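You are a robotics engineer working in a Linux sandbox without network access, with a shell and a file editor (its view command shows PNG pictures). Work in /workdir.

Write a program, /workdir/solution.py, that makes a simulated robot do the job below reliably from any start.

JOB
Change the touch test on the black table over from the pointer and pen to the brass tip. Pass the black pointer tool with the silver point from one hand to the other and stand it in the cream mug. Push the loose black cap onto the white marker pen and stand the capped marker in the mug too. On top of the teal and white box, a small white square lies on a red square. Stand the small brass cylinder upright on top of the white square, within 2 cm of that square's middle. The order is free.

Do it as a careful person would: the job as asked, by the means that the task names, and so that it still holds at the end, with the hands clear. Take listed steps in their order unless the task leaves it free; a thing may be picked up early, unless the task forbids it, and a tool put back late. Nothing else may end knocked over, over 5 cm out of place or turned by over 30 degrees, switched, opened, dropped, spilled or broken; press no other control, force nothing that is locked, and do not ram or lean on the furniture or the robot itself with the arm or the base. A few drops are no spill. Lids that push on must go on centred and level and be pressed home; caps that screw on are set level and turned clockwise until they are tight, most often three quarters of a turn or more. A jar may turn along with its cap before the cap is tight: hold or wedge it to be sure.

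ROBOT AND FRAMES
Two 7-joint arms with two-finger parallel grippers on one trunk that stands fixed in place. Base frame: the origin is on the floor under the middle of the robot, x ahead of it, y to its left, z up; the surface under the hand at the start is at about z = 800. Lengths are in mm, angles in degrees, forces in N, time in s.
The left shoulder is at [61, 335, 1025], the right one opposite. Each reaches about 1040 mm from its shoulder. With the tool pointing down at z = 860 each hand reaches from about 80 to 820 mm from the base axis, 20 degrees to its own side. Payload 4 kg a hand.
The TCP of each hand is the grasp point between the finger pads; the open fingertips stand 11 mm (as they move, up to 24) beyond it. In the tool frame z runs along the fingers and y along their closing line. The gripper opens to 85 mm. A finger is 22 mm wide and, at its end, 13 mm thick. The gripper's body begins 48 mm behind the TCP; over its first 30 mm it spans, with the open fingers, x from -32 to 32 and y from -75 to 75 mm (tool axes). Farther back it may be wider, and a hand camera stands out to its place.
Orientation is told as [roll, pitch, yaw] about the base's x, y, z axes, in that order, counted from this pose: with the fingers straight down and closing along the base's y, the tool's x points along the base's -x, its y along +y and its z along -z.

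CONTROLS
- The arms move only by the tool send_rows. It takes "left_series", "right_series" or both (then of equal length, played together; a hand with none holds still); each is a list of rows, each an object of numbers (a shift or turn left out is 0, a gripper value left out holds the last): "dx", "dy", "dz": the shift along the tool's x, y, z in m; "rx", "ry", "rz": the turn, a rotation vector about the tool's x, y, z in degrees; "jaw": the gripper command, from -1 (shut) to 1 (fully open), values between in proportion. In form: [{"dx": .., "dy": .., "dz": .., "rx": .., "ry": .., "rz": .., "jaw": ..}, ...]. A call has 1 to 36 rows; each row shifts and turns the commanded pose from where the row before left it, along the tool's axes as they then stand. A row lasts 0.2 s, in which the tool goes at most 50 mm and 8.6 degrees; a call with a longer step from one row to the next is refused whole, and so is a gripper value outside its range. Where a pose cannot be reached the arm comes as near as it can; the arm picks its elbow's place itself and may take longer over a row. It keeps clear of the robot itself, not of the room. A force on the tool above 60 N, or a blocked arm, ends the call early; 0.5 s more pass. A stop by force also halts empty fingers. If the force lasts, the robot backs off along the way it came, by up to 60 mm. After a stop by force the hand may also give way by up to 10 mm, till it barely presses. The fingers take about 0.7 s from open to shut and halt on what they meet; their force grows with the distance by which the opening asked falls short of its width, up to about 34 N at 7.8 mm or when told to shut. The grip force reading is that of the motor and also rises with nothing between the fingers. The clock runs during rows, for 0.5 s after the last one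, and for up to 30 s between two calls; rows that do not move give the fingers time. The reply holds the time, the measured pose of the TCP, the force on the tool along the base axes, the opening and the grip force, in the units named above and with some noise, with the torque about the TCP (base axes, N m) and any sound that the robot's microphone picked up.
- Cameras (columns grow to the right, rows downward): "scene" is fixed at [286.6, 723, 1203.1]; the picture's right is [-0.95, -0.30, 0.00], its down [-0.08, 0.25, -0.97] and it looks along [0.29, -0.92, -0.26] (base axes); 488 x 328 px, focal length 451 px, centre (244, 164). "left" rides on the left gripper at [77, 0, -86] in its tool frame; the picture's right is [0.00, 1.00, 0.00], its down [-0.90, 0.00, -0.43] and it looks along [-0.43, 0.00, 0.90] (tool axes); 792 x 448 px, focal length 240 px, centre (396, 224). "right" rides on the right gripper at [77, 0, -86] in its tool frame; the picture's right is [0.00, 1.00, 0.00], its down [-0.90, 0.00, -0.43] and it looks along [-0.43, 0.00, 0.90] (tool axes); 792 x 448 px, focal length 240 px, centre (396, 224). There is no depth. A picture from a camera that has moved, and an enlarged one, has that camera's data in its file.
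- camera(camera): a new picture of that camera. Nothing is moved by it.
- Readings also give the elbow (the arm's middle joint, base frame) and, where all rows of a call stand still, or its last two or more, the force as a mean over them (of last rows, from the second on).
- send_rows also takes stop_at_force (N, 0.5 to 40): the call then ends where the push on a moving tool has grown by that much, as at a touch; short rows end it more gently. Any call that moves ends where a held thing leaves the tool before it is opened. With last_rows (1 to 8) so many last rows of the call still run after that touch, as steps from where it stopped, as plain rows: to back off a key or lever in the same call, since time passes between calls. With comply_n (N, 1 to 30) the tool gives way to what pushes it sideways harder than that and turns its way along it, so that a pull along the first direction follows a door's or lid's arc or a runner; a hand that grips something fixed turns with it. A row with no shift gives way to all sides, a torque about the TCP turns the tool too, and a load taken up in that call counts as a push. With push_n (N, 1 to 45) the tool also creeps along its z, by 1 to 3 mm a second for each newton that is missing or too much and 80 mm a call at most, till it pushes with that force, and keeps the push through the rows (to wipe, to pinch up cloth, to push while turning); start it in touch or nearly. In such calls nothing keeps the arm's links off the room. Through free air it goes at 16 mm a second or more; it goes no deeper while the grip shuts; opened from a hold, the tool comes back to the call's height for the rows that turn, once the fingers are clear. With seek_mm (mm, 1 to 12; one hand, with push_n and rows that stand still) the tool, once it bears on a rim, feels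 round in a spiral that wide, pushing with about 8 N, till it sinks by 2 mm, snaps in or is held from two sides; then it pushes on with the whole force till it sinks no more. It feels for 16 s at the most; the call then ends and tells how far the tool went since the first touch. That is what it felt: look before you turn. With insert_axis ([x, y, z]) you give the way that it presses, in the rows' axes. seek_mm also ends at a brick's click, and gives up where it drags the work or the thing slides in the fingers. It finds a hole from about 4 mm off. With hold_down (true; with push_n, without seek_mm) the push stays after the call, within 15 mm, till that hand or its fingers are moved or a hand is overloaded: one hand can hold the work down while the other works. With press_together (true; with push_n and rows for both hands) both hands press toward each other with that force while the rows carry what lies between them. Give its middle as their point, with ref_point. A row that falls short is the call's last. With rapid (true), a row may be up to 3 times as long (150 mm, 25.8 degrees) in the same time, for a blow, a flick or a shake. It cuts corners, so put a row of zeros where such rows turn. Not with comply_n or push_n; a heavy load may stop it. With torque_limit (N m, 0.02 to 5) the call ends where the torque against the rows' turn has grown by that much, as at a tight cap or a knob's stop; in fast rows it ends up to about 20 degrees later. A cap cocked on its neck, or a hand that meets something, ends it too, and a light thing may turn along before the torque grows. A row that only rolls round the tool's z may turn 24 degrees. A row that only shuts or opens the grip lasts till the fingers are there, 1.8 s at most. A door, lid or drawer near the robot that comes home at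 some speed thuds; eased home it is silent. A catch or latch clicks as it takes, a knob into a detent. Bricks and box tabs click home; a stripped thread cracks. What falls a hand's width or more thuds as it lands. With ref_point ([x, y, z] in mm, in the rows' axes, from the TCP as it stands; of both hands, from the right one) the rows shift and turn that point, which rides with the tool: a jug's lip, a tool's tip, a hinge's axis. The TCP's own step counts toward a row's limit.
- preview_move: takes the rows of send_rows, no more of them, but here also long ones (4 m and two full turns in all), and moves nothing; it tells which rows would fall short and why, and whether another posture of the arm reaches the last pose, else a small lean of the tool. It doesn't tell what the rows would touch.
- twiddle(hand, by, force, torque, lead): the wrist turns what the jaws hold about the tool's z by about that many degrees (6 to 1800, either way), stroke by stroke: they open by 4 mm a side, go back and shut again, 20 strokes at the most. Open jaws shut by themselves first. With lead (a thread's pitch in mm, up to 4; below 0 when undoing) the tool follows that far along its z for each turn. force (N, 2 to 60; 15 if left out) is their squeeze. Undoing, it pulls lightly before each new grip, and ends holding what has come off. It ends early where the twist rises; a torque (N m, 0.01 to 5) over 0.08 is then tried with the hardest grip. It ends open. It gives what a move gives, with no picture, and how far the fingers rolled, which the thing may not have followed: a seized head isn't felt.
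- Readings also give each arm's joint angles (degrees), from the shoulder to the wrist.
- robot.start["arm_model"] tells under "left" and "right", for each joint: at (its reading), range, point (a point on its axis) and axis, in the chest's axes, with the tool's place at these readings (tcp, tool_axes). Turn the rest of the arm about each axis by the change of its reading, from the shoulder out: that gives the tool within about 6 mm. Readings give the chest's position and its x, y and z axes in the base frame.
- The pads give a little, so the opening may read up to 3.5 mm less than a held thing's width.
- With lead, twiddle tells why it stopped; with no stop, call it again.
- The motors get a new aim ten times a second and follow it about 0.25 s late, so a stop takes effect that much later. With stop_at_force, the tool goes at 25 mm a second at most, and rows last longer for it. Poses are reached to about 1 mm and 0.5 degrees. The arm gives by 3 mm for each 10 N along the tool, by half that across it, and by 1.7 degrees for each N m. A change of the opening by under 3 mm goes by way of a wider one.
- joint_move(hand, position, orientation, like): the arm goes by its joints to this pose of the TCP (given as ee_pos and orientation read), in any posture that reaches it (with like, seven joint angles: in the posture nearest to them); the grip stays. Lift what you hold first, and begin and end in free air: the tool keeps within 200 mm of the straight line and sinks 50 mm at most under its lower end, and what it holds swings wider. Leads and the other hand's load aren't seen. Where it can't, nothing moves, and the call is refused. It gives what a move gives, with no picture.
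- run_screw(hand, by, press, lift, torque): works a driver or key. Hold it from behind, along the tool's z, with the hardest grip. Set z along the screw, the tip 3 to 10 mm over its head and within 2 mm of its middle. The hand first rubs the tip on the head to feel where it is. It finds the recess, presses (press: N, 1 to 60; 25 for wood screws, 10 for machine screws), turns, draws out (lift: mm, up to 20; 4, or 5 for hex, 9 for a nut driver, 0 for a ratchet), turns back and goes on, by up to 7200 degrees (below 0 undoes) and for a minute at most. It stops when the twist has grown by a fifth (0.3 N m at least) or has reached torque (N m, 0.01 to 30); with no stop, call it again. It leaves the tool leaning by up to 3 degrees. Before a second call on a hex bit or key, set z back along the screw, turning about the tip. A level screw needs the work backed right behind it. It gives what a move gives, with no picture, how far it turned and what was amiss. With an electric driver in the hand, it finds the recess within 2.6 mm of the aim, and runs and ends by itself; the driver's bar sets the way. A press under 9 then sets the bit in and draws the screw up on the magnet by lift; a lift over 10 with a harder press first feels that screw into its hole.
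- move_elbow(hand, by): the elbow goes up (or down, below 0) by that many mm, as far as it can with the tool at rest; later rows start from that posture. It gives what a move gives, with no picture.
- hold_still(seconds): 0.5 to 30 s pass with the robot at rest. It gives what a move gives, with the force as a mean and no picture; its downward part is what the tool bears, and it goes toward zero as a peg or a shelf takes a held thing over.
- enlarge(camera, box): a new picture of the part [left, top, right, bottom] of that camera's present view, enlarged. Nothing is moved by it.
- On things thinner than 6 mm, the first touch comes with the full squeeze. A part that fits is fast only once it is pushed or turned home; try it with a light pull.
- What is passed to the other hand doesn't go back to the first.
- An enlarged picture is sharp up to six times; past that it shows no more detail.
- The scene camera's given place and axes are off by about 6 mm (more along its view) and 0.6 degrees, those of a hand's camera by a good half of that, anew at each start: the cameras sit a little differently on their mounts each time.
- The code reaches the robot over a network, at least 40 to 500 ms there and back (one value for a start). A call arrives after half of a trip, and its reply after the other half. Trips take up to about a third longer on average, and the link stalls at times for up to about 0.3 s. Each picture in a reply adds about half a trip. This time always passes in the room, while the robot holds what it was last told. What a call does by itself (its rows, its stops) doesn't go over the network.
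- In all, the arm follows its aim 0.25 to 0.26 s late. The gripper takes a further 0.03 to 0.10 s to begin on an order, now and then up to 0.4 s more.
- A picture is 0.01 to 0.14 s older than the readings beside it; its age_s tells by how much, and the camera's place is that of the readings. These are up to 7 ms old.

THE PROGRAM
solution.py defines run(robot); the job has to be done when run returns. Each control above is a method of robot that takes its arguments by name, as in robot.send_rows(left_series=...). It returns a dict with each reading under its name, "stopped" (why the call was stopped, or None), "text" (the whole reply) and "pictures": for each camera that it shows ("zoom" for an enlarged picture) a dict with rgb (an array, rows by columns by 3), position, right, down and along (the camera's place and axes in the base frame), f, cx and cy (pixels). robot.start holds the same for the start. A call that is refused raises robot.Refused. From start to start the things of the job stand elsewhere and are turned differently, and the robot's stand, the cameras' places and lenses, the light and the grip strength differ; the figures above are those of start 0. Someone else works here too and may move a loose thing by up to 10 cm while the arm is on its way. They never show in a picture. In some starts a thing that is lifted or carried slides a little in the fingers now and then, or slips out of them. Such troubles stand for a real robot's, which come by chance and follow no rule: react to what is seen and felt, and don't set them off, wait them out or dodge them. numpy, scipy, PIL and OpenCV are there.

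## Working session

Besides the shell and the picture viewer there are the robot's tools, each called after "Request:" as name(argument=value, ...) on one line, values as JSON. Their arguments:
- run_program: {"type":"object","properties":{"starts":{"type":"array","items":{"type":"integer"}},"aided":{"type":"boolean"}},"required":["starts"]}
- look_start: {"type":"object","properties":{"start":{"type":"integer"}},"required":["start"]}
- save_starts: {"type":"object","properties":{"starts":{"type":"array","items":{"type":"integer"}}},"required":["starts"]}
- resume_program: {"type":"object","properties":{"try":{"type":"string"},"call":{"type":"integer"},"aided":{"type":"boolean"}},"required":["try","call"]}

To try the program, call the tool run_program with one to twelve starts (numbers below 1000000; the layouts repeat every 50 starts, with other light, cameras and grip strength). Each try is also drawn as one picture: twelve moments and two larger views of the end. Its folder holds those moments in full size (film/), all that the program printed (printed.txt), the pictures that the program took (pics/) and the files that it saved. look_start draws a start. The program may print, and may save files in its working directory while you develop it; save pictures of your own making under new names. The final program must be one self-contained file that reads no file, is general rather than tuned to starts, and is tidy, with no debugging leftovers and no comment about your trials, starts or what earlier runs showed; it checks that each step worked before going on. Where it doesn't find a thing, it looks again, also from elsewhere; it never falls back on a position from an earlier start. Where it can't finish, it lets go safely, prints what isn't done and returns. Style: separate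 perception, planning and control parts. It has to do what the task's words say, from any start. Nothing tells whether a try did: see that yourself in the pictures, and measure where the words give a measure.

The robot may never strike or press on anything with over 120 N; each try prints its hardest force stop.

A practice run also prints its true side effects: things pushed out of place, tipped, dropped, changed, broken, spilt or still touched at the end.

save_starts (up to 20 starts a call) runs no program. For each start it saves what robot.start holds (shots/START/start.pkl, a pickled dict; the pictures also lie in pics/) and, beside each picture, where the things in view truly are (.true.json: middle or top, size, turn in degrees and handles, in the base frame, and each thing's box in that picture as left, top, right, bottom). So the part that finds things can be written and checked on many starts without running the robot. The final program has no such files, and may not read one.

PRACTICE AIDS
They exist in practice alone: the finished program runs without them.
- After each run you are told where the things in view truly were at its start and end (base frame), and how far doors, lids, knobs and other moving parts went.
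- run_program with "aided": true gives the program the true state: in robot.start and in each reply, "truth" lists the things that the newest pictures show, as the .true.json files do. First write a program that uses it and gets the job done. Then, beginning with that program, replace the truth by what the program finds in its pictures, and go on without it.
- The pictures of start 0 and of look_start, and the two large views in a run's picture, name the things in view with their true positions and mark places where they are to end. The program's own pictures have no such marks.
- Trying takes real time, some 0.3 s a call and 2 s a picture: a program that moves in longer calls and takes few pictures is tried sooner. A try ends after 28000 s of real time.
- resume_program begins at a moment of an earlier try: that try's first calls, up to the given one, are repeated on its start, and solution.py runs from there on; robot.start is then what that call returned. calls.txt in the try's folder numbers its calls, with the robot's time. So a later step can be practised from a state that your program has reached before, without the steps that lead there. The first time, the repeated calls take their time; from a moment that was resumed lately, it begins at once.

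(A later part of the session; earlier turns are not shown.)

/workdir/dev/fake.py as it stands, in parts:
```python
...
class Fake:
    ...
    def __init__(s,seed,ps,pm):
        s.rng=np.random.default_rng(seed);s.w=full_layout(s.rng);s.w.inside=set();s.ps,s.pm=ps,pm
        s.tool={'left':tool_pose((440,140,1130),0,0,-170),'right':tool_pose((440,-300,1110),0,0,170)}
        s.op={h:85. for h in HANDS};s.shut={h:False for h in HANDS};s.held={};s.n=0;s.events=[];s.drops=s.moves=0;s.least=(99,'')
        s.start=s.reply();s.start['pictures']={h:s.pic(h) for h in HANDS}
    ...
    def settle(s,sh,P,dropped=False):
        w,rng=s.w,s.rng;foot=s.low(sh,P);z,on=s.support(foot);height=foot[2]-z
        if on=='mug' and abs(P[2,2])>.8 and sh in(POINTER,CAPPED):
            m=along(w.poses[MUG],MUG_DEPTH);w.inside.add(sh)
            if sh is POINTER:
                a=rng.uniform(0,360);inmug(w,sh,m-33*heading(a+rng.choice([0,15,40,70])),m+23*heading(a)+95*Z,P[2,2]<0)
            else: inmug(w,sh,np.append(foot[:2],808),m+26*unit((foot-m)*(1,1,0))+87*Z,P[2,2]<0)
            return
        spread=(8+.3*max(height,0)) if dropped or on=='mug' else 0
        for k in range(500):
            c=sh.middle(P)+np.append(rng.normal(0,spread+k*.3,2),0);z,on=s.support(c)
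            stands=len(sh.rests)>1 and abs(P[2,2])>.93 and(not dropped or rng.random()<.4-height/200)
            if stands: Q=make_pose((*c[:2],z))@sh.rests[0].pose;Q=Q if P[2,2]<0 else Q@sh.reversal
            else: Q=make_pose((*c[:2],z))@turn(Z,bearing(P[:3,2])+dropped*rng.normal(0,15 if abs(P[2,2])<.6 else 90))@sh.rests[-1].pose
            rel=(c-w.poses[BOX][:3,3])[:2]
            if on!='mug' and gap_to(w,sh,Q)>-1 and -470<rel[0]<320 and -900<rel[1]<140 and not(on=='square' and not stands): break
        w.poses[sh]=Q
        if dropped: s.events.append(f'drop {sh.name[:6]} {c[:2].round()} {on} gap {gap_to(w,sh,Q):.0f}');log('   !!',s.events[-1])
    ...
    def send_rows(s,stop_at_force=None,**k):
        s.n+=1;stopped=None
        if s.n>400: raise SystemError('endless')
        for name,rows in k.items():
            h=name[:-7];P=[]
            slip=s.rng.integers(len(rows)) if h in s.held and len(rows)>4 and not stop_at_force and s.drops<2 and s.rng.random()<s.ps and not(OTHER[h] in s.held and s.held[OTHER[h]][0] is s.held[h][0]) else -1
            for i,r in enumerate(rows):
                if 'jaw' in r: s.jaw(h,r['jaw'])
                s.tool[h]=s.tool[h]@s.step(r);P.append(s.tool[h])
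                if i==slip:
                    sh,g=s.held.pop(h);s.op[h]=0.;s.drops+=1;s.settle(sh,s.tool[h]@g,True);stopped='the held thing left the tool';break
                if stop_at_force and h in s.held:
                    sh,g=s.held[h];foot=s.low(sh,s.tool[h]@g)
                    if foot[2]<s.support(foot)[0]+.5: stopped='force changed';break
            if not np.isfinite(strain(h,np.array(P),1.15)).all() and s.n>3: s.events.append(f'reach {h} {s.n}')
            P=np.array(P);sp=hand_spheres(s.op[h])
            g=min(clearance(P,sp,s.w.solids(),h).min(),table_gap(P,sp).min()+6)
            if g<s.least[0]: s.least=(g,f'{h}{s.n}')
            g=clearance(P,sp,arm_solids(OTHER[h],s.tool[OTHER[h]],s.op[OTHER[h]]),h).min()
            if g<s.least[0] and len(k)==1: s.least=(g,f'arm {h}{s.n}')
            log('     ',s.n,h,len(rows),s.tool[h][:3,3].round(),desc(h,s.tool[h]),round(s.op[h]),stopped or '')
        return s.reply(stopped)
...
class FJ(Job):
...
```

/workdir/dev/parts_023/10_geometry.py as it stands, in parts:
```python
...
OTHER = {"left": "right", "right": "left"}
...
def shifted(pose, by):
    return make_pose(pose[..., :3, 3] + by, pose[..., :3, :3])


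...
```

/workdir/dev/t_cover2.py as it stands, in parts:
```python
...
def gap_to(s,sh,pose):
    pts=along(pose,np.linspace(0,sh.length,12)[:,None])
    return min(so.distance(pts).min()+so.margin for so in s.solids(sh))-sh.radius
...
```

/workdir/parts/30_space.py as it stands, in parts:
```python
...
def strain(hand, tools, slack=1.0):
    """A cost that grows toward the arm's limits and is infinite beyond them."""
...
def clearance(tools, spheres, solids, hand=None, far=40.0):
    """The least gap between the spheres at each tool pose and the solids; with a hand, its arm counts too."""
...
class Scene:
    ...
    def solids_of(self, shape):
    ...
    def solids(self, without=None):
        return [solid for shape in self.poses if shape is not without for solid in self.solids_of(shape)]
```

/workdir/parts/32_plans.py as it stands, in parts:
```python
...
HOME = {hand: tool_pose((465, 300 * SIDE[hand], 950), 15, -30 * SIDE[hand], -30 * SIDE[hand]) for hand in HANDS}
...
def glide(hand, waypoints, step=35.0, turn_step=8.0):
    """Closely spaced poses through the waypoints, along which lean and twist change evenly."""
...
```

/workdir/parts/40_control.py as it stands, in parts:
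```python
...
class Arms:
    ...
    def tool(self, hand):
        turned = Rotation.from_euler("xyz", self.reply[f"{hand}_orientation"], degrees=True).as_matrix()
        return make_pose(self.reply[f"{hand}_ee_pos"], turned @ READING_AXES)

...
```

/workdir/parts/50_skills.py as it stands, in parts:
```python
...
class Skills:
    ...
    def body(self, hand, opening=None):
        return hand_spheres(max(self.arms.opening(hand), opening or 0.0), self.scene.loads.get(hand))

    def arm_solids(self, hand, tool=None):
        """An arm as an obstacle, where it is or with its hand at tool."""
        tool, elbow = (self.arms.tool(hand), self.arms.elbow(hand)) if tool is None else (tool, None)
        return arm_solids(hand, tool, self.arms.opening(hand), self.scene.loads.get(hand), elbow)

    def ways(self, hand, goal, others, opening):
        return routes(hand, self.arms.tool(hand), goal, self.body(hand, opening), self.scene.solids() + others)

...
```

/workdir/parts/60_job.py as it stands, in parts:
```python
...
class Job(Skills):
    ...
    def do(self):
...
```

```bash
cd /workdir/dev; python3 - <<'EOF'
s=open('fake.py').read()
s=s.replace("if on!='mug' and gap_to(w,sh,Q)>-1 and","if on!='mug' and (on=='square' or gap_to(w,sh,shifted(Q,(on=='box')*stands*sh.radius*Z))>-1) and")
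s=s.replace("clearance(P,sp,s.w.solids(),h)","clearance(P,sp,[x for o in s.w.poses if o is not s.fresh for x in s.w.solids_of(o)],h)")
s=s.replace("w,rng=s.w,s.rng;foot","s.fresh,s.fresh_n=sh,s.n;w,rng=s.w,s.rng;foot").replace("s.n+=1;stopped=None","s.n+=1;stopped=None;s.fresh=s.fresh if s.n<s.fresh_n+3 else None").replace("s.held={};","s.held={};s.fresh,s.fresh_n=None,0;")
open('fake.py','w').write(s)
EOF
(timeout 400 python3 fake.py 0 0 $(seq 1 12) > /tmp/a.txt 2>&1 &  timeout 400 python3 fake.py .1 .15 $(seq 15 26) > /tmp/b.txt 2>&1; wait); cat /tmp/a.txt /tmp/b.txt | cut -c1-300
```

```text
1 ok 71 27s gap 1 left23  
2 ok 70 23s gap -0 left22  
3 ok 79 34s gap -2 left30  ['go_home: the right hand finds no way back']
4 ok 70 26s gap 1 left22  
5 ok 68 24s gap -2 right20  
6 ok 71 33s gap -2 right35  
7 ok 68 30s gap -3 left7  
8 ok 71 26s gap 1 left23  
9 ok 68 27s gap -3 left20  
10 ok 68 28s gap 0 left21  
11 ok 70 26s gap -2 left21  
12 ok 70 22s gap 2 left21  
15 ok 105 39s gap -0 left35 ['move marker [623. -25.]', 'drop cap [402. 154.] table gap 167', 'drop cap [372. 158.] table gap 197'] 
16 FAIL Not done: the marker is not capped and standing in the mug 397 220s gap 1 right45  ['pick: the capped marker was not found']
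17 ok 88 36s gap -3 right21 ['move pointe [797. -96.]', 'drop capped [ 583. -129.] table gap 14', 'drop capped [ 551. -130.] table gap 42'] 
18 ok 88 30s gap 4 left40 ['drop pointe [494.  19.] table gap 35', 'drop pointe [ 680. -209.] table gap 35'] 
19 ok 69 27s gap -1 right20  
20 ok 93 36s gap -0 left22 ['move pointe [ 533. -208.]', 'drop cap [447. 104.] table gap 118'] 
```

```bash
cd /workdir/dev; (V=1 timeout 70 python3 fake.py .1 .15 16 > /tmp/a.txt 2>&1 &  V=1 timeout 50 python3 fake.py 0 0 3 > /tmp/b.txt 2>&1; wait); grep -n -B14 -A3 "check_mug capped" /tmp/a.txt | head -40 | cut -c1-130; grep -B22 -A8 TROUBLE /tmp/b.txt | cut -c1-130
```

```text
      4 left 8 [465. 300. 950.] [l tilt 15 az -30 tw -30 s 0.1] 85 
      5 right 12 [771.  32. 890.] [r tilt 50 az 53 tw 53 s 0.0] 48 
  rec pointer True (array([798.,  68., 811.]), -127, 0)
      6 right 3 [777.  41. 867.] [r tilt 50 az 53 tw 53 s 0.1] 48 
      7 right 11 [789.  56. 826.] [r tilt 50 az 53 tw 53 s 0.1] 48 
      8 right 2 [789.  56. 826.] [r tilt 50 az 53 tw 53 s 0.1] 24 
      9 right 5 [779.  43. 872.] [r tilt 50 az 53 tw 53 s 0.0] 24 
take_over_pointer right
      10 right 18 [420.  50. 970.] [r tilt 30 az 80 tw 75 s 0.0] 24 
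      11 left 22 [449. 162. 970.] [l tilt 60 az -106 tw 77 s 0.1] 46 
      12 left 2 [449. 162. 970.] [l tilt 60 az -106 tw 77 s 0.1] 46 
      13 left 15 [434. 112. 940.] [l tilt 60 az -106 tw 77 s 0.1] 46 
      14 left 2 [434. 112. 940.] [l tilt 60 az -106 tw 77 s 0.1] 24 
      15 right 2 [420.  50. 970.] [r tilt 30 az 80 tw 75 s 0.0] 42 
      16 right 6 [ 414.   16. 1031.] [r tilt 30 az 80 tw 75 s 0.0] 42 
bring_over left mug
go_home right
      17 right 9 [ 412.    7. 1064.] [r tilt 30 az 80 tw 75 s 0.1] 42 
      18 right 9 [ 411.   -2. 1098.] [r tilt 30 az 80 tw 75 s 0.1] 42 
      19 right 9 [ 409.  -11. 1132.] [r tilt 30 az 80 tw 75 s 0.2] 42 
      20 right 10 [ 408.  -20. 1166.] [r tilt 30 az 80 tw 75 s 0.2] 42 
      21 right 10 [ 406.  -29. 1200.] [r tilt 30 az 80 tw 75 s 0.2] 42 
TROUBLE go_home the right hand finds no way back
stow_pointer
bring_over left mug
go_home right
      22 right 10 [ 404.  -38. 1233.] [r tilt 30 az 80 tw 75 s 0.2] 42 
      23 right 10 [ 403.  -47. 1267.] [r tilt 30 az 80 tw 75 s 0.3] 42 
      24 right 10 [ 401.  -56. 1301.] [r tilt 30 az 80 tw 75 s 0.5] 42 
      25 right 9 [ 400.  -65. 1335.] [r tilt 30 az 80 tw 75 s 0.9] 42 
      26 right 9 [ 398.  -74. 1369.] [r tilt 30 az 80 tw 75 s 1.5] 42 
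TROUBLE go_home the right hand finds no way back
stow_pointer
bring_over left mug
      27 left 26 [ 631. -238. 1041.] [l tilt 57 az -33 tw -28 s 0.0] 24 
watch right
      28 right 24 [ 555. -391. 1108.] [r tilt 55 az 60 tw -60 s 0.0] 85 
  rec mug True (array([ 648., -259.,  848.]), 0, -1)
      29 left 2 [ 631. -238. 1041.] [l tilt 57 az -33 tw -28 s 0.0] 24 
      30 left 36 [ 631. -238.  920.] [l tilt 57 az -33 tw -28 s 0.0] 24 force changed
```

```bash
cd /workdir/dev; cat > t_dbg.py <<'EOF'
from fake import *
import fake
fake.R=R=Fake(3,0,0);j=FJ(R)
gh=FJ.go_home
def g(s,hand,home=HOME):
    if R.n==16:
        st=s.arms.tool(hand);goal=home[hand];print(goal[:3,3]);sp=s.body(hand)
        for nm,sol in(('scene',s.scene.solids()),('arm',s.arm_solids(OTHER[hand]))):
            for way in([st,goal],[st,HOME[hand],goal]):
                P=glide(hand,way,30);print(nm,clearance(P,sp,sol,hand).round(),strain(hand,P,1.08).round(1))
        print(len(s.ways(hand,goal,s.arm_solids(OTHER[hand]),None)))
        sys.exit()
    gh(s,hand,home)
FJ.go_home=g
j.do()
EOF
python3 t_dbg.py; V=1 timeout 100 python3 fake.py .1 .15 16 2>&1 | grep -n -B25 -A6 -m1 "TROUBLE" | cut -c1-130
```

```text
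[ 350. -470. 1020.]
scene [40. 40. 40. 40. 40. 40. 40. 40. 40. 40. 40. 40. 40. 40. 40. 40. 26. -1.] [0.  0.1 0.1 0.2 0.2 0.3 0.4 0.5 0.6 0.7 0.8 0.9 1.  1.1 1.1 1.1 1.1 1. ]
scene [40. 40. 40. 40. 40. 40. 40. 40. 40. 40. 40. 40. 40. 40. 40. 40. 34. 23. 14. -1.] [0.  0.  0.  0.1 0.1 0.1 0.1 0.1 0.1 0.1 0.1 0.1 0.1 0.2 0.4 0.5 0.6 0.8 0.9 1. ]
arm [36. 36. 40. 40. 40. 40. 40. 40. 40. 40. 40. 40. 40. 40. 40. 40. 40. 40.] [0.  0.1 0.1 0.2 0.2 0.3 0.4 0.5 0.6 0.7 0.8 0.9 1.  1.1 1.1 1.1 1.1 1. ]
arm [36. 27. 32. 40. 40. 40. 40. 40. 40. 40. 40. 40. 40. 40. 40. 40. 40. 40. 40. 40.] [0.  0.  0.  0.1 0.1 0.1 0.1 0.1 0.1 0.1 0.1 0.1 0.1 0.2 0.4 0.5 0.6 0.8 0.9 1. ]
0
61-pick marker
62-go_home left
63-      32 left 11 [410. 170. 885.] [l tilt 5 az 0 tw -30 s 0.0] 18 
64-      33 right 11 [622. -92. 896.] [r tilt 0 az -111 tw 88 s 0.1] 44 
65-  rec marker True (array([622., -86., 808.]), 88, 0)
66-      34 right 3 [622. -92. 871.] [r tilt 0 az -111 tw 88 s 0.1] 44 
67-      35 right 12 [622. -92. 826.] [r tilt 0 az -111 tw 88 s 0.1] 44 
68-      36 right 2 [622. -92. 826.] [r tilt 0 az -111 tw 88 s 0.1] 16 
69-      37 right 5 [622. -92. 876.] [r tilt 0 az -111 tw 88 s 0.1] 16 
70-put_cap_on right
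71-      38 right 11 [420.   0. 910.] [r tilt 30 az 100 tw 45 s 0.0] 16 
72-      39 left 13 [475. 111. 947.] [l tilt 61 az -92 tw 4 s 0.0] 18 
73-      40 left 9 [452.  90. 938.] [l tilt 61 az -92 tw 4 s 0.0] 18 
74-      41 left 8 [499.  90. 933.] [l tilt 61 az -92 tw 4 s 0.0] 18 
75-      42 left 10 [472.  66. 922.] [l tilt 61 az -92 tw 4 s 0.0] 18 
76-      43 right 2 [420.   0. 910.] [r tilt 30 az 100 tw 45 s 0.0] 36 
77-      44 right 6 [426. -34. 971.] [r tilt 30 az 100 tw 45 s 0.0] 36 
78-bring_over left mug
79-go_home right
80-      45 right 12 [ 350. -470. 1020.] [r tilt 15 az -10 tw 0 s 1.0] 36 
81-      46 left 24 [ 670. -292. 1070.] [l tilt 44 az -46 tw -52 s 0.9] 18 
82-watch right
83-      47 right 18 [ 530. -412. 1080.] [r tilt 68 az 40 tw -60 s 0.1] 85 
84-  rec mug True (array([ 688., -277.,  848.]), 0, -1)
85-      48 left 7 [ 670. -292. 1110.] [l tilt 44 az -46 tw -52 s inf] 0 the held thing left the tool
86:TROUBLE bring_over the left hand did not get through: the held thing left the tool
87-      49 left 2 [ 670. -292. 1110.] [l tilt 44 az -46 tw -52 s inf] 10 
88-stow_marker
89-pick capped marker
90-go_home left
91-      50 left 16 [465. 300. 950.] [l tilt 15 az -30 tw -30 s 0.1] 10 
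92-watch right
```

```bash
cd /workdir; ls; ls dev; wc -l parts/*.py; cat dev/build.sh
```

```text
dev
parts
pics
runs
shots
solution.py
start0
build.sh
cal.pkl
cam.py
cap.pkl
debug.py
e1.py
ed.py
fake.py
head.py
lg.sh
lib.py
m1.png
m2.png
mont.py
o1.txt
o2.txt
parts_012
parts_016
parts_023
parts_old
s_cap.py
s_lean.py
s_post.py
s_probe.py
s_prof.py
t_27.py
t_cal.py
t_cap.py
t_cap2.py
t_cover.py
t_cover2.py
t_cover3.py
t_cover4.py
t_dbg.py
t_det.py
t_dim.py
t_far.py
t_held.py
t_held2.py
t_held3.py
t_l2.py
t_mug.py
t_mug2.py
t_mugplan.py
t_plan.py
t_plan2.py
t_prop.py
t_roles.py
t_route.py
t_speed.py
t_sq.py
t_top.py
t_x.py
t_x2.py
tab.py
v_held.py
v_lay.py
v_mug.py
v_top.py
v_x.py
    21 parts/00_head.py
   125 parts/10_geometry.py
   154 parts/20_view.py
   161 parts/22_shapes.py
   257 parts/24_fit.py
   218 parts/30_space.py
   384 parts/32_plans.py
   161 parts/40_control.py
   536 parts/50_skills.py
   237 parts/60_job.py
  2254 total
#!/bin/bash
cd /workdir
if [ "$1" = final ]; then cat parts/*.py > solution.py; else cat parts/*.py dev/debug.py $1 > solution.py; fi
python3 -m pyflakes solution.py 2>/dev/null | head; python3 -c "import ast;ast.parse(open('solution.py').read())"; wc -l solution.py
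```

```bash
cd /workdir; cat parts/00_head.py parts/10_geometry.py parts/30_space.py
```

```text
"""Change the touch test over from pointer and pen to the brass tip.

The brass cylinder is stood on the white square, the pointer is passed from hand to hand
and stood in the mug, and the marker is capped between the two hands and stood in the mug.

The file has five parts: geometry, perception, planning, control and the job itself.
Lengths are in mm and angles in degrees; poses are 4 x 4 matrices in the base frame.
"""
import contextlib
import copy
import functools
import heapq
import itertools
from dataclasses import dataclass

import cv2
import numpy as np
from scipy import fft, signal
from scipy.optimize import least_squares
from scipy.spatial.transform import Rotation

# ======================================================================================
# Geometry
# ======================================================================================

HANDS = ("left", "right")
OTHER = {"left": "right", "right": "left"}
SIDE = {"left": 1.0, "right": -1.0}
X, Y, Z = np.eye(3)
TABLE_Z = 800.0
FULL_OPENING = 85.0
CAMERA_PLACE = np.array([77.0, 0.0, -86.0])  # in the tool frame
SIGHT = np.array([-0.24, 0.0, 0.97])         # a line of sight that passes well clear of the fingers
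READING_AXES = np.diag([-1.0, 1.0, -1.0])    # the tool's axes at orientation [0, 0, 0]
WORKING_AXES = np.diag([1.0, -1.0, -1.0])    # fingers down, camera on the far side


def unit(v):
    v = np.asarray(v, float)
    return v / np.maximum(np.linalg.norm(v, axis=-1, keepdims=True), 1e-9)


def heading(angle):
    """Level unit vector(s) at this angle from the base's x."""
    a = np.radians(angle)
    return np.stack([np.cos(a), np.sin(a), np.zeros_like(a)], -1)


def bearing(v):
    return np.degrees(np.arctan2(v[..., 1], v[..., 0]))


def angle_between(a, b):
    return np.degrees(np.arccos(np.clip(np.sum(unit(a) * unit(b), -1), -1.0, 1.0)))


def wrap(angle):
    return (angle + 180.0) % 360.0 - 180.0


def make_pose(position=(0.0, 0.0, 0.0), axes=np.eye(3)):
    """Pose(s) from position(s) and axes; leading dimensions are broadcast."""
    position, axes = np.asarray(position, float), np.asarray(axes, float)
    pose = np.zeros(np.broadcast_shapes(position.shape[:-1], axes.shape[:-2]) + (4, 4))
    pose[..., :3, :3], pose[..., :3, 3], pose[..., 3, 3] = axes, position, 1.0
    return pose


def rotation(vector):
    vector = np.asarray(vector, float)
    matrices = Rotation.from_rotvec(vector.reshape(-1, 3), degrees=True).as_matrix()
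    return matrices.reshape(vector.shape[:-1] + (3, 3))


def turn(axis, angle):
    """Pose(s) that only turn about an axis through the origin."""
    return make_pose(axes=rotation(np.asarray(angle, float)[..., None] * axis))


def shifted(pose, by):
    return make_pose(pose[..., :3, 3] + by, pose[..., :3, :3])


def inverse(pose):
    return np.linalg.inv(pose)


def apply(pose, points):
    """Points (m x 3) in the frame of pose(s), taken to the outer frame."""
    return np.asarray(points, float) @ np.swapaxes(pose[..., :3, :3], -1, -2) + pose[..., None, :3, 3]


def along(pose, distance):
    """The point that lies this far along a pose's z."""
    return pose[..., :3, 3] + pose[..., :3, 2] * distance


def turned_about(pose, point, vector):
    """Pose(s) turned by rotation vector(s) about a point."""
    return shifted(make_pose(axes=rotation(vector)) @ shifted(pose, -point), point)


def distance_between(a, b, lever=100.0):
    """How far poses are apart, a turn counting as the way that it moves the end of a lever."""
    turning = np.linalg.norm(a[..., :3, :3] - b[..., :3, :3], axis=(-2, -1)) / np.sqrt(2)
    return np.linalg.norm(a[..., :3, 3] - b[..., :3, 3], axis=-1) + lever * turning


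def grid(*values):
    """All combinations of the given values, one flat array for each."""
    return [g.ravel() for g in np.meshgrid(*[np.asarray(v, float) for v in values], indexing="ij")]


def swing(direction):
    """Rotation vector of the shortest turn from straight down to this direction."""
    return unit(np.cross(-Z, direction)) * angle_between(-Z, direction)[..., None]


def tool_pose(position, tilt, azimuth, twist):
    """Tool leaning by tilt so that it points toward azimuth, its camera toward twist."""
    lean = rotation(np.asarray(tilt, float)[..., None] * np.cross(heading(azimuth), Z))
    return make_pose(position, lean @ rotation(np.asarray(twist, float)[..., None] * Z) @ WORKING_AXES)


def fingertip(opening):
    """How far the fingertips stand beyond the TCP; they swing on a parallel linkage."""
    return np.sqrt(57.15 ** 2 - (opening / 2 - 6.2) ** 2) - 33.15


def hand_boxes(opening):
    """The hand as boxes (lowest corner, highest corner) in its tool frame, fingers first."""
    tip, half = fingertip(opening), opening / 2
    wide = max(64.0, half + 33)
    one_side = [((-11, half, tip - 38), (11, half + 13, tip)),
                ((-15, half, tip - 56), (15, half + 30, tip - 33)),
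                ((-20, min(half, 8), -100), (20, wide, tip - 54))]
    boxes = []
    for low, high in one_side:
        boxes += [(low, high), ((low[0], -high[1], low[2]), (high[0], -low[1], high[2]))]
    return np.array(boxes + [((-32, -40, -80), (32, 40, -48)), ((-42, -45, -150), (42, 45, -80))], float)


def box_corners(low, high):
    return np.array(list(itertools.product(*zip(low, high))), float)


# ======================================================================================
# Planning
# ======================================================================================

# --- what an arm can reach -------------------------------------------------------------

SHOULDER = {hand: np.array([61.0, 335.0 * SIDE[hand], 1025.0]) for hand in HANDS}
UPPER_ARM, FOREARM, WRIST_TO_TCP = 420.8, 314.5, 309.5


def elbow_and_wrist(hand, tools):
    """Where elbow and wrist are at these tool poses, with the elbow up."""
    wrist = along(tools, -WRIST_TO_TCP)
    span = np.linalg.norm(wrist - SHOULDER[hand], axis=-1, keepdims=True)
    out = (wrist - SHOULDER[hand]) / span
    ahead = np.clip((UPPER_ARM ** 2 - FOREARM ** 2 + span ** 2) / (2 * span), 0, UPPER_ARM)
    return SHOULDER[hand] + ahead * out + np.sqrt(UPPER_ARM ** 2 - ahead ** 2) * unit(Z - out * out[..., 2:]), wrist


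def twist_of(hand, tools):
    """The twist of tool poses, counted through the range that the wrist can turn."""
    upright = np.swapaxes(rotation(swing(tools[..., :3, 2])), -1, -2) @ tools[..., :3, :3]
    middle = -20.0 * SIDE[hand]
    return wrap(bearing(upright[..., :3, 0]) - middle) + middle


def strain(hand, tools, slack=1.0):
    """A cost that grows toward the arm's limits and is infinite beyond them."""
    elbow, wrist = elbow_and_wrist(hand, tools)
    reach, forearm, pointing = wrist - SHOULDER[hand], unit(wrist - elbow), tools[..., :3, 2]
    span = np.linalg.norm(reach, axis=-1)
    elbow_axis = unit(np.cross(-Z, reach))
    hinge = np.cross(pointing, forearm)
    backward = np.maximum(-np.sum(hinge * elbow_axis, -1), 0.0)
    roll = angle_between(hinge + (backward[..., None] + 0.3) * elbow_axis, tools[..., :3, 1])
    ahead = np.sum((elbow - SHOULDER[hand]) * unit(reach * (1, 1, 0)), -1)
    shares = np.stack([(span - 600) / 122, (420 - span) / 140, (angle_between(forearm, pointing) - 80) / 33,
                       (roll - 50) / 95, (np.abs(twist_of(hand, tools) + 20 * SIDE[hand]) - 70) / 85,
                       (120 - ahead) / 170, (np.abs(bearing(reach)) - 50) / 50, backward / 0.9,
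                       (angle_between(-Z, pointing) - 55) / 50])
    return np.where(shares.max(0) < slack, np.sum(np.maximum(shares, 0) ** 2, 0), np.inf)


# --- obstacles -------------------------------------------------------------------------

class Solid:
    """An obstacle about a pose: a box with these half sizes or, given a bore, a tube along z."""

    def __init__(self, pose, half, bore=None, margin=0.0):
        self.pose, self.half, self.bore, self.margin = pose, np.array(half, float), bore, margin

    def distance(self, points):
        x, y, z = np.moveaxis(np.abs((points - self.pose[:3, 3]) @ self.pose[:3, :3]), -1, 0)
        if self.bore is None:
            gaps = [x - self.half[0], y - self.half[1], z - self.half[2]]
        else:
            radius = np.hypot(x, y)
            gaps = [np.maximum(radius - self.half[0], self.bore - radius), z - self.half[2]]
        outside = np.sqrt(sum(np.maximum(gap, 0) ** 2 for gap in gaps))
        return outside + np.minimum(functools.reduce(np.maximum, gaps), 0) - self.margin


def block(pose, low, high, margin=0.0):
    low, high = np.array(low, float), np.array(high, float)
    return Solid(pose @ make_pose((low + high) / 2), (high - low) / 2, margin=margin)


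def rod(start, end, radius, bore=-np.inf, margin=0.0):
    start, end = np.array(start, float), np.array(end, float)
    pose = make_pose((start + end) / 2, rotation(swing(end - start)))
    return Solid(pose, (radius, radius, np.linalg.norm(end - start) / 2), bore, margin)


def thing_solids(shape, pose, margin=3.0):
    return [rod(along(pose, z0), along(pose, z1), radius, margin=margin) for z0, z1, radius in shape.solids]


def mug_solids(mug, handle):
    outward = make_pose(mug[:3, 3]) @ turn(Z, handle)
    return [rod(mug[:3, 3], along(mug, MUG.length), MUG.radius, MUG_BORE, 3.0),
            block(outward, (38, -7, -80), (78, 7, -12), 4.0)]


def rig_solids(box):
    """The box and the rig that is built round it, measured from the middle of the box's top."""
    rods = [((32, -8, 347), (32, -8, 800), 45),                  # hanging camera
            ((-15, 65, 440), (-15, 65, 600), 80),                # lamp head
            ((5, 211, -80), (5, 211, 45), 45),                   # lamp foot and arms
            ((5, 211, 35), (-92, 353, 315), 25), ((-92, 353, 315), (-35, 159, 484), 25),
            ((55, -2, 505), (233, -94, 130), 20),                # the camera's lead
            ((233, -94, 130), (251, -57, 29), 12), ((251, -57, 29), (169, 79, -76), 12),
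            ((377, 23, -80), (377, 23, 20), 135),                # cable coils
            ((367, -487, -80), (367, -487, 31), 130)]
    blocks = [((-111, -165, -80), (111, 165, 0)),                # the box itself
              ((137, -97, -80), (500, 200, -68)),                # the lead's loop on the table
              ((184, -540, -80), (300, -430, -10)),              # the coil's plug
              ((-350, -1200, -80), (400, -780, 120)),            # control panel and tray
              ((-700, 520, -880), (700, 1000, 900))]             # the racks beyond the table's end
    return ([rod(*apply(box, (start, end)), radius, margin=5.0) for start, end, radius in rods]
            + [block(box, low, high, 4.0) for low, high in blocks])


@dataclass
class Load:
    """A thing in a hand; grip is its pose in the tool frame."""
    shape: Shape
    grip: np.ndarray

    def is_firm(self):
        """Whether enough of its length lies between the pads for it to bear a push without swivelling."""
        x, _, z = apply(self.grip, np.outer(np.arange(0.5, self.shape.length), Z)).T
        return np.sum((np.abs(x) < 11) & (z < fingertip(2 * self.shape.radius))) >= 12


FITTINGS = np.array([((30, -22, -128), (110, 22, -72)),      # the camera
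                     ((0, -52, -200), (88, 52, -146)),       # the housing behind it
                     ((-55, -16, -121), (-30, 16, -80))],    # the block on the gripper's back
                    float)


def hand_solids(tool, opening, load=None):
    solids = [block(tool, low, high, 2.0) for low, high in np.vstack([hand_boxes(opening), FITTINGS])]
    solids.append(rod(along(tool, -150), along(tool, -WRIST_TO_TCP - 50), 55))
    return solids + (thing_solids(load.shape, tool @ load.grip) if load else [])


def arm_solids(hand, tool, opening, load=None, elbow=None):
    guess, wrist = elbow_and_wrist(hand, tool)
    elbow = guess if elbow is None else elbow
    return hand_solids(tool, opening, load) + [rod(wrist, elbow, 55), rod(elbow, SHOULDER[hand], 55)]


@functools.lru_cache(None)
def bare_hand_spheres(opening):
    spheres = [(0, 0, z, 52) for z in np.arange(-150, -320, -40)]
    for low, high in np.vstack([hand_boxes(opening), FITTINGS]):
        radius = np.min(high - low) / 2
        counts = np.ceil((high - low - 2 * radius) / (1.4 * radius)).astype(int) + 1
        centres = zip(*grid(*map(np.linspace, low + radius, high - radius, counts)))
        spare = 0.0 if high[2] > 0 else 3.0
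        spheres += [(*c, radius + spare) for c in centres] + [(*c, spare) for c in box_corners(low, high)]
    return np.array(spheres, float)


def load_spheres(load):
    return np.array([(*along(load.grip, z), radius) for z0, z1, radius in load.shape.solids
                     for z in np.linspace(z0 + 0.7 * radius, z1 - 0.7 * radius, int((z1 - z0) / radius) + 1)])


def hand_spheres(opening, load=None):
    """The hand and what it holds as spheres (x, y, z, radius) in the tool frame."""
    spheres = bare_hand_spheres(round(opening))
    return spheres if load is None else np.vstack([spheres, load_spheres(load)])


def table_gap(tools, spheres):
    return np.min(tools[..., 2, :3] @ spheres[:, :3].T - spheres[:, 3], -1) + tools[..., 2, 3] - TABLE_Z


def clearance(tools, spheres, solids, hand=None, far=40.0):
    """The least gap between the spheres at each tool pose and the solids; with a hand, its arm counts too."""
    if tools.ndim > 3:
        return np.stack([clearance(part, spheres, solids, hand, far) for part in tools])
    centres, radii = apply(tools, spheres[:, :3]), spheres[:, 3]
    if hand:
        elbow, wrist = elbow_and_wrist(hand, tools)
        forearm = np.stack([wrist + share * (elbow - wrist) for share in (0.25, 0.5, 0.75, 1.0)], -2)
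        centres, radii = np.concatenate([centres, forearm], -2), np.append(radii, [55, 60, 60, 60])
    gaps = np.full(centres.shape[:-1], far)
    for solid in solids:
        near = solid.distance(tools[..., :3, 3]) < (650 if hand else 450)
        if near.any():
            gaps[near] = np.minimum(gaps[near], solid.distance(centres[near]) - radii)
    return gaps.min(-1)


def crowding(gap, comfort=20.0):
    """A cost that grows as a gap closes and is infinite once it has."""
    return np.where(gap > 0, 1.5 * np.maximum(1 - gap / comfort, 0) ** 2, np.inf)


TABLE_EXTENT = (-490, 330, -960, 150)    # from the middle of the box


class Scene:
    """What is known of where the things rest and what the hands hold."""

    def __init__(self):
        self.poses = {}        # resting things
        self.loads = {}        # by hand
        self.last_seen = {}    # the last pose of each thing that has gone astray
        self.handle = 0.0

    def holder(self, shape):
        return next((hand for hand, load in self.loads.items() if load.shape is shape), None)

    def forget(self, shape):
        self.last_seen[shape] = self.poses.pop(shape)

    def on_table(self, area):
        """The part of an area (x0, x1, y0, y1) that lies on the table, or a strip of the edge next to it."""
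        x0, x1, y0, y1 = np.repeat(self.poses[BOX][:2, 3], 2) + TABLE_EXTENT
        return np.clip(area, (x0, x0 + 40, y0, y0 + 40), (x1 - 40, x1, y1 - 40, y1))

    def solids_of(self, shape):
        pose = self.poses[shape]
        if shape is BOX:
            return rig_solids(pose)
        if shape is MUG:
            return mug_solids(pose, self.handle)
        if shape is WHITE_SQUARE:
            return [block(pose, (-20, -20, -17), (20, 20, 0), 3.0)]
        return thing_solids(shape, pose)

    def solids(self, without=None):
        return [solid for shape in self.poses if shape is not without for solid in self.solids_of(shape)]
```

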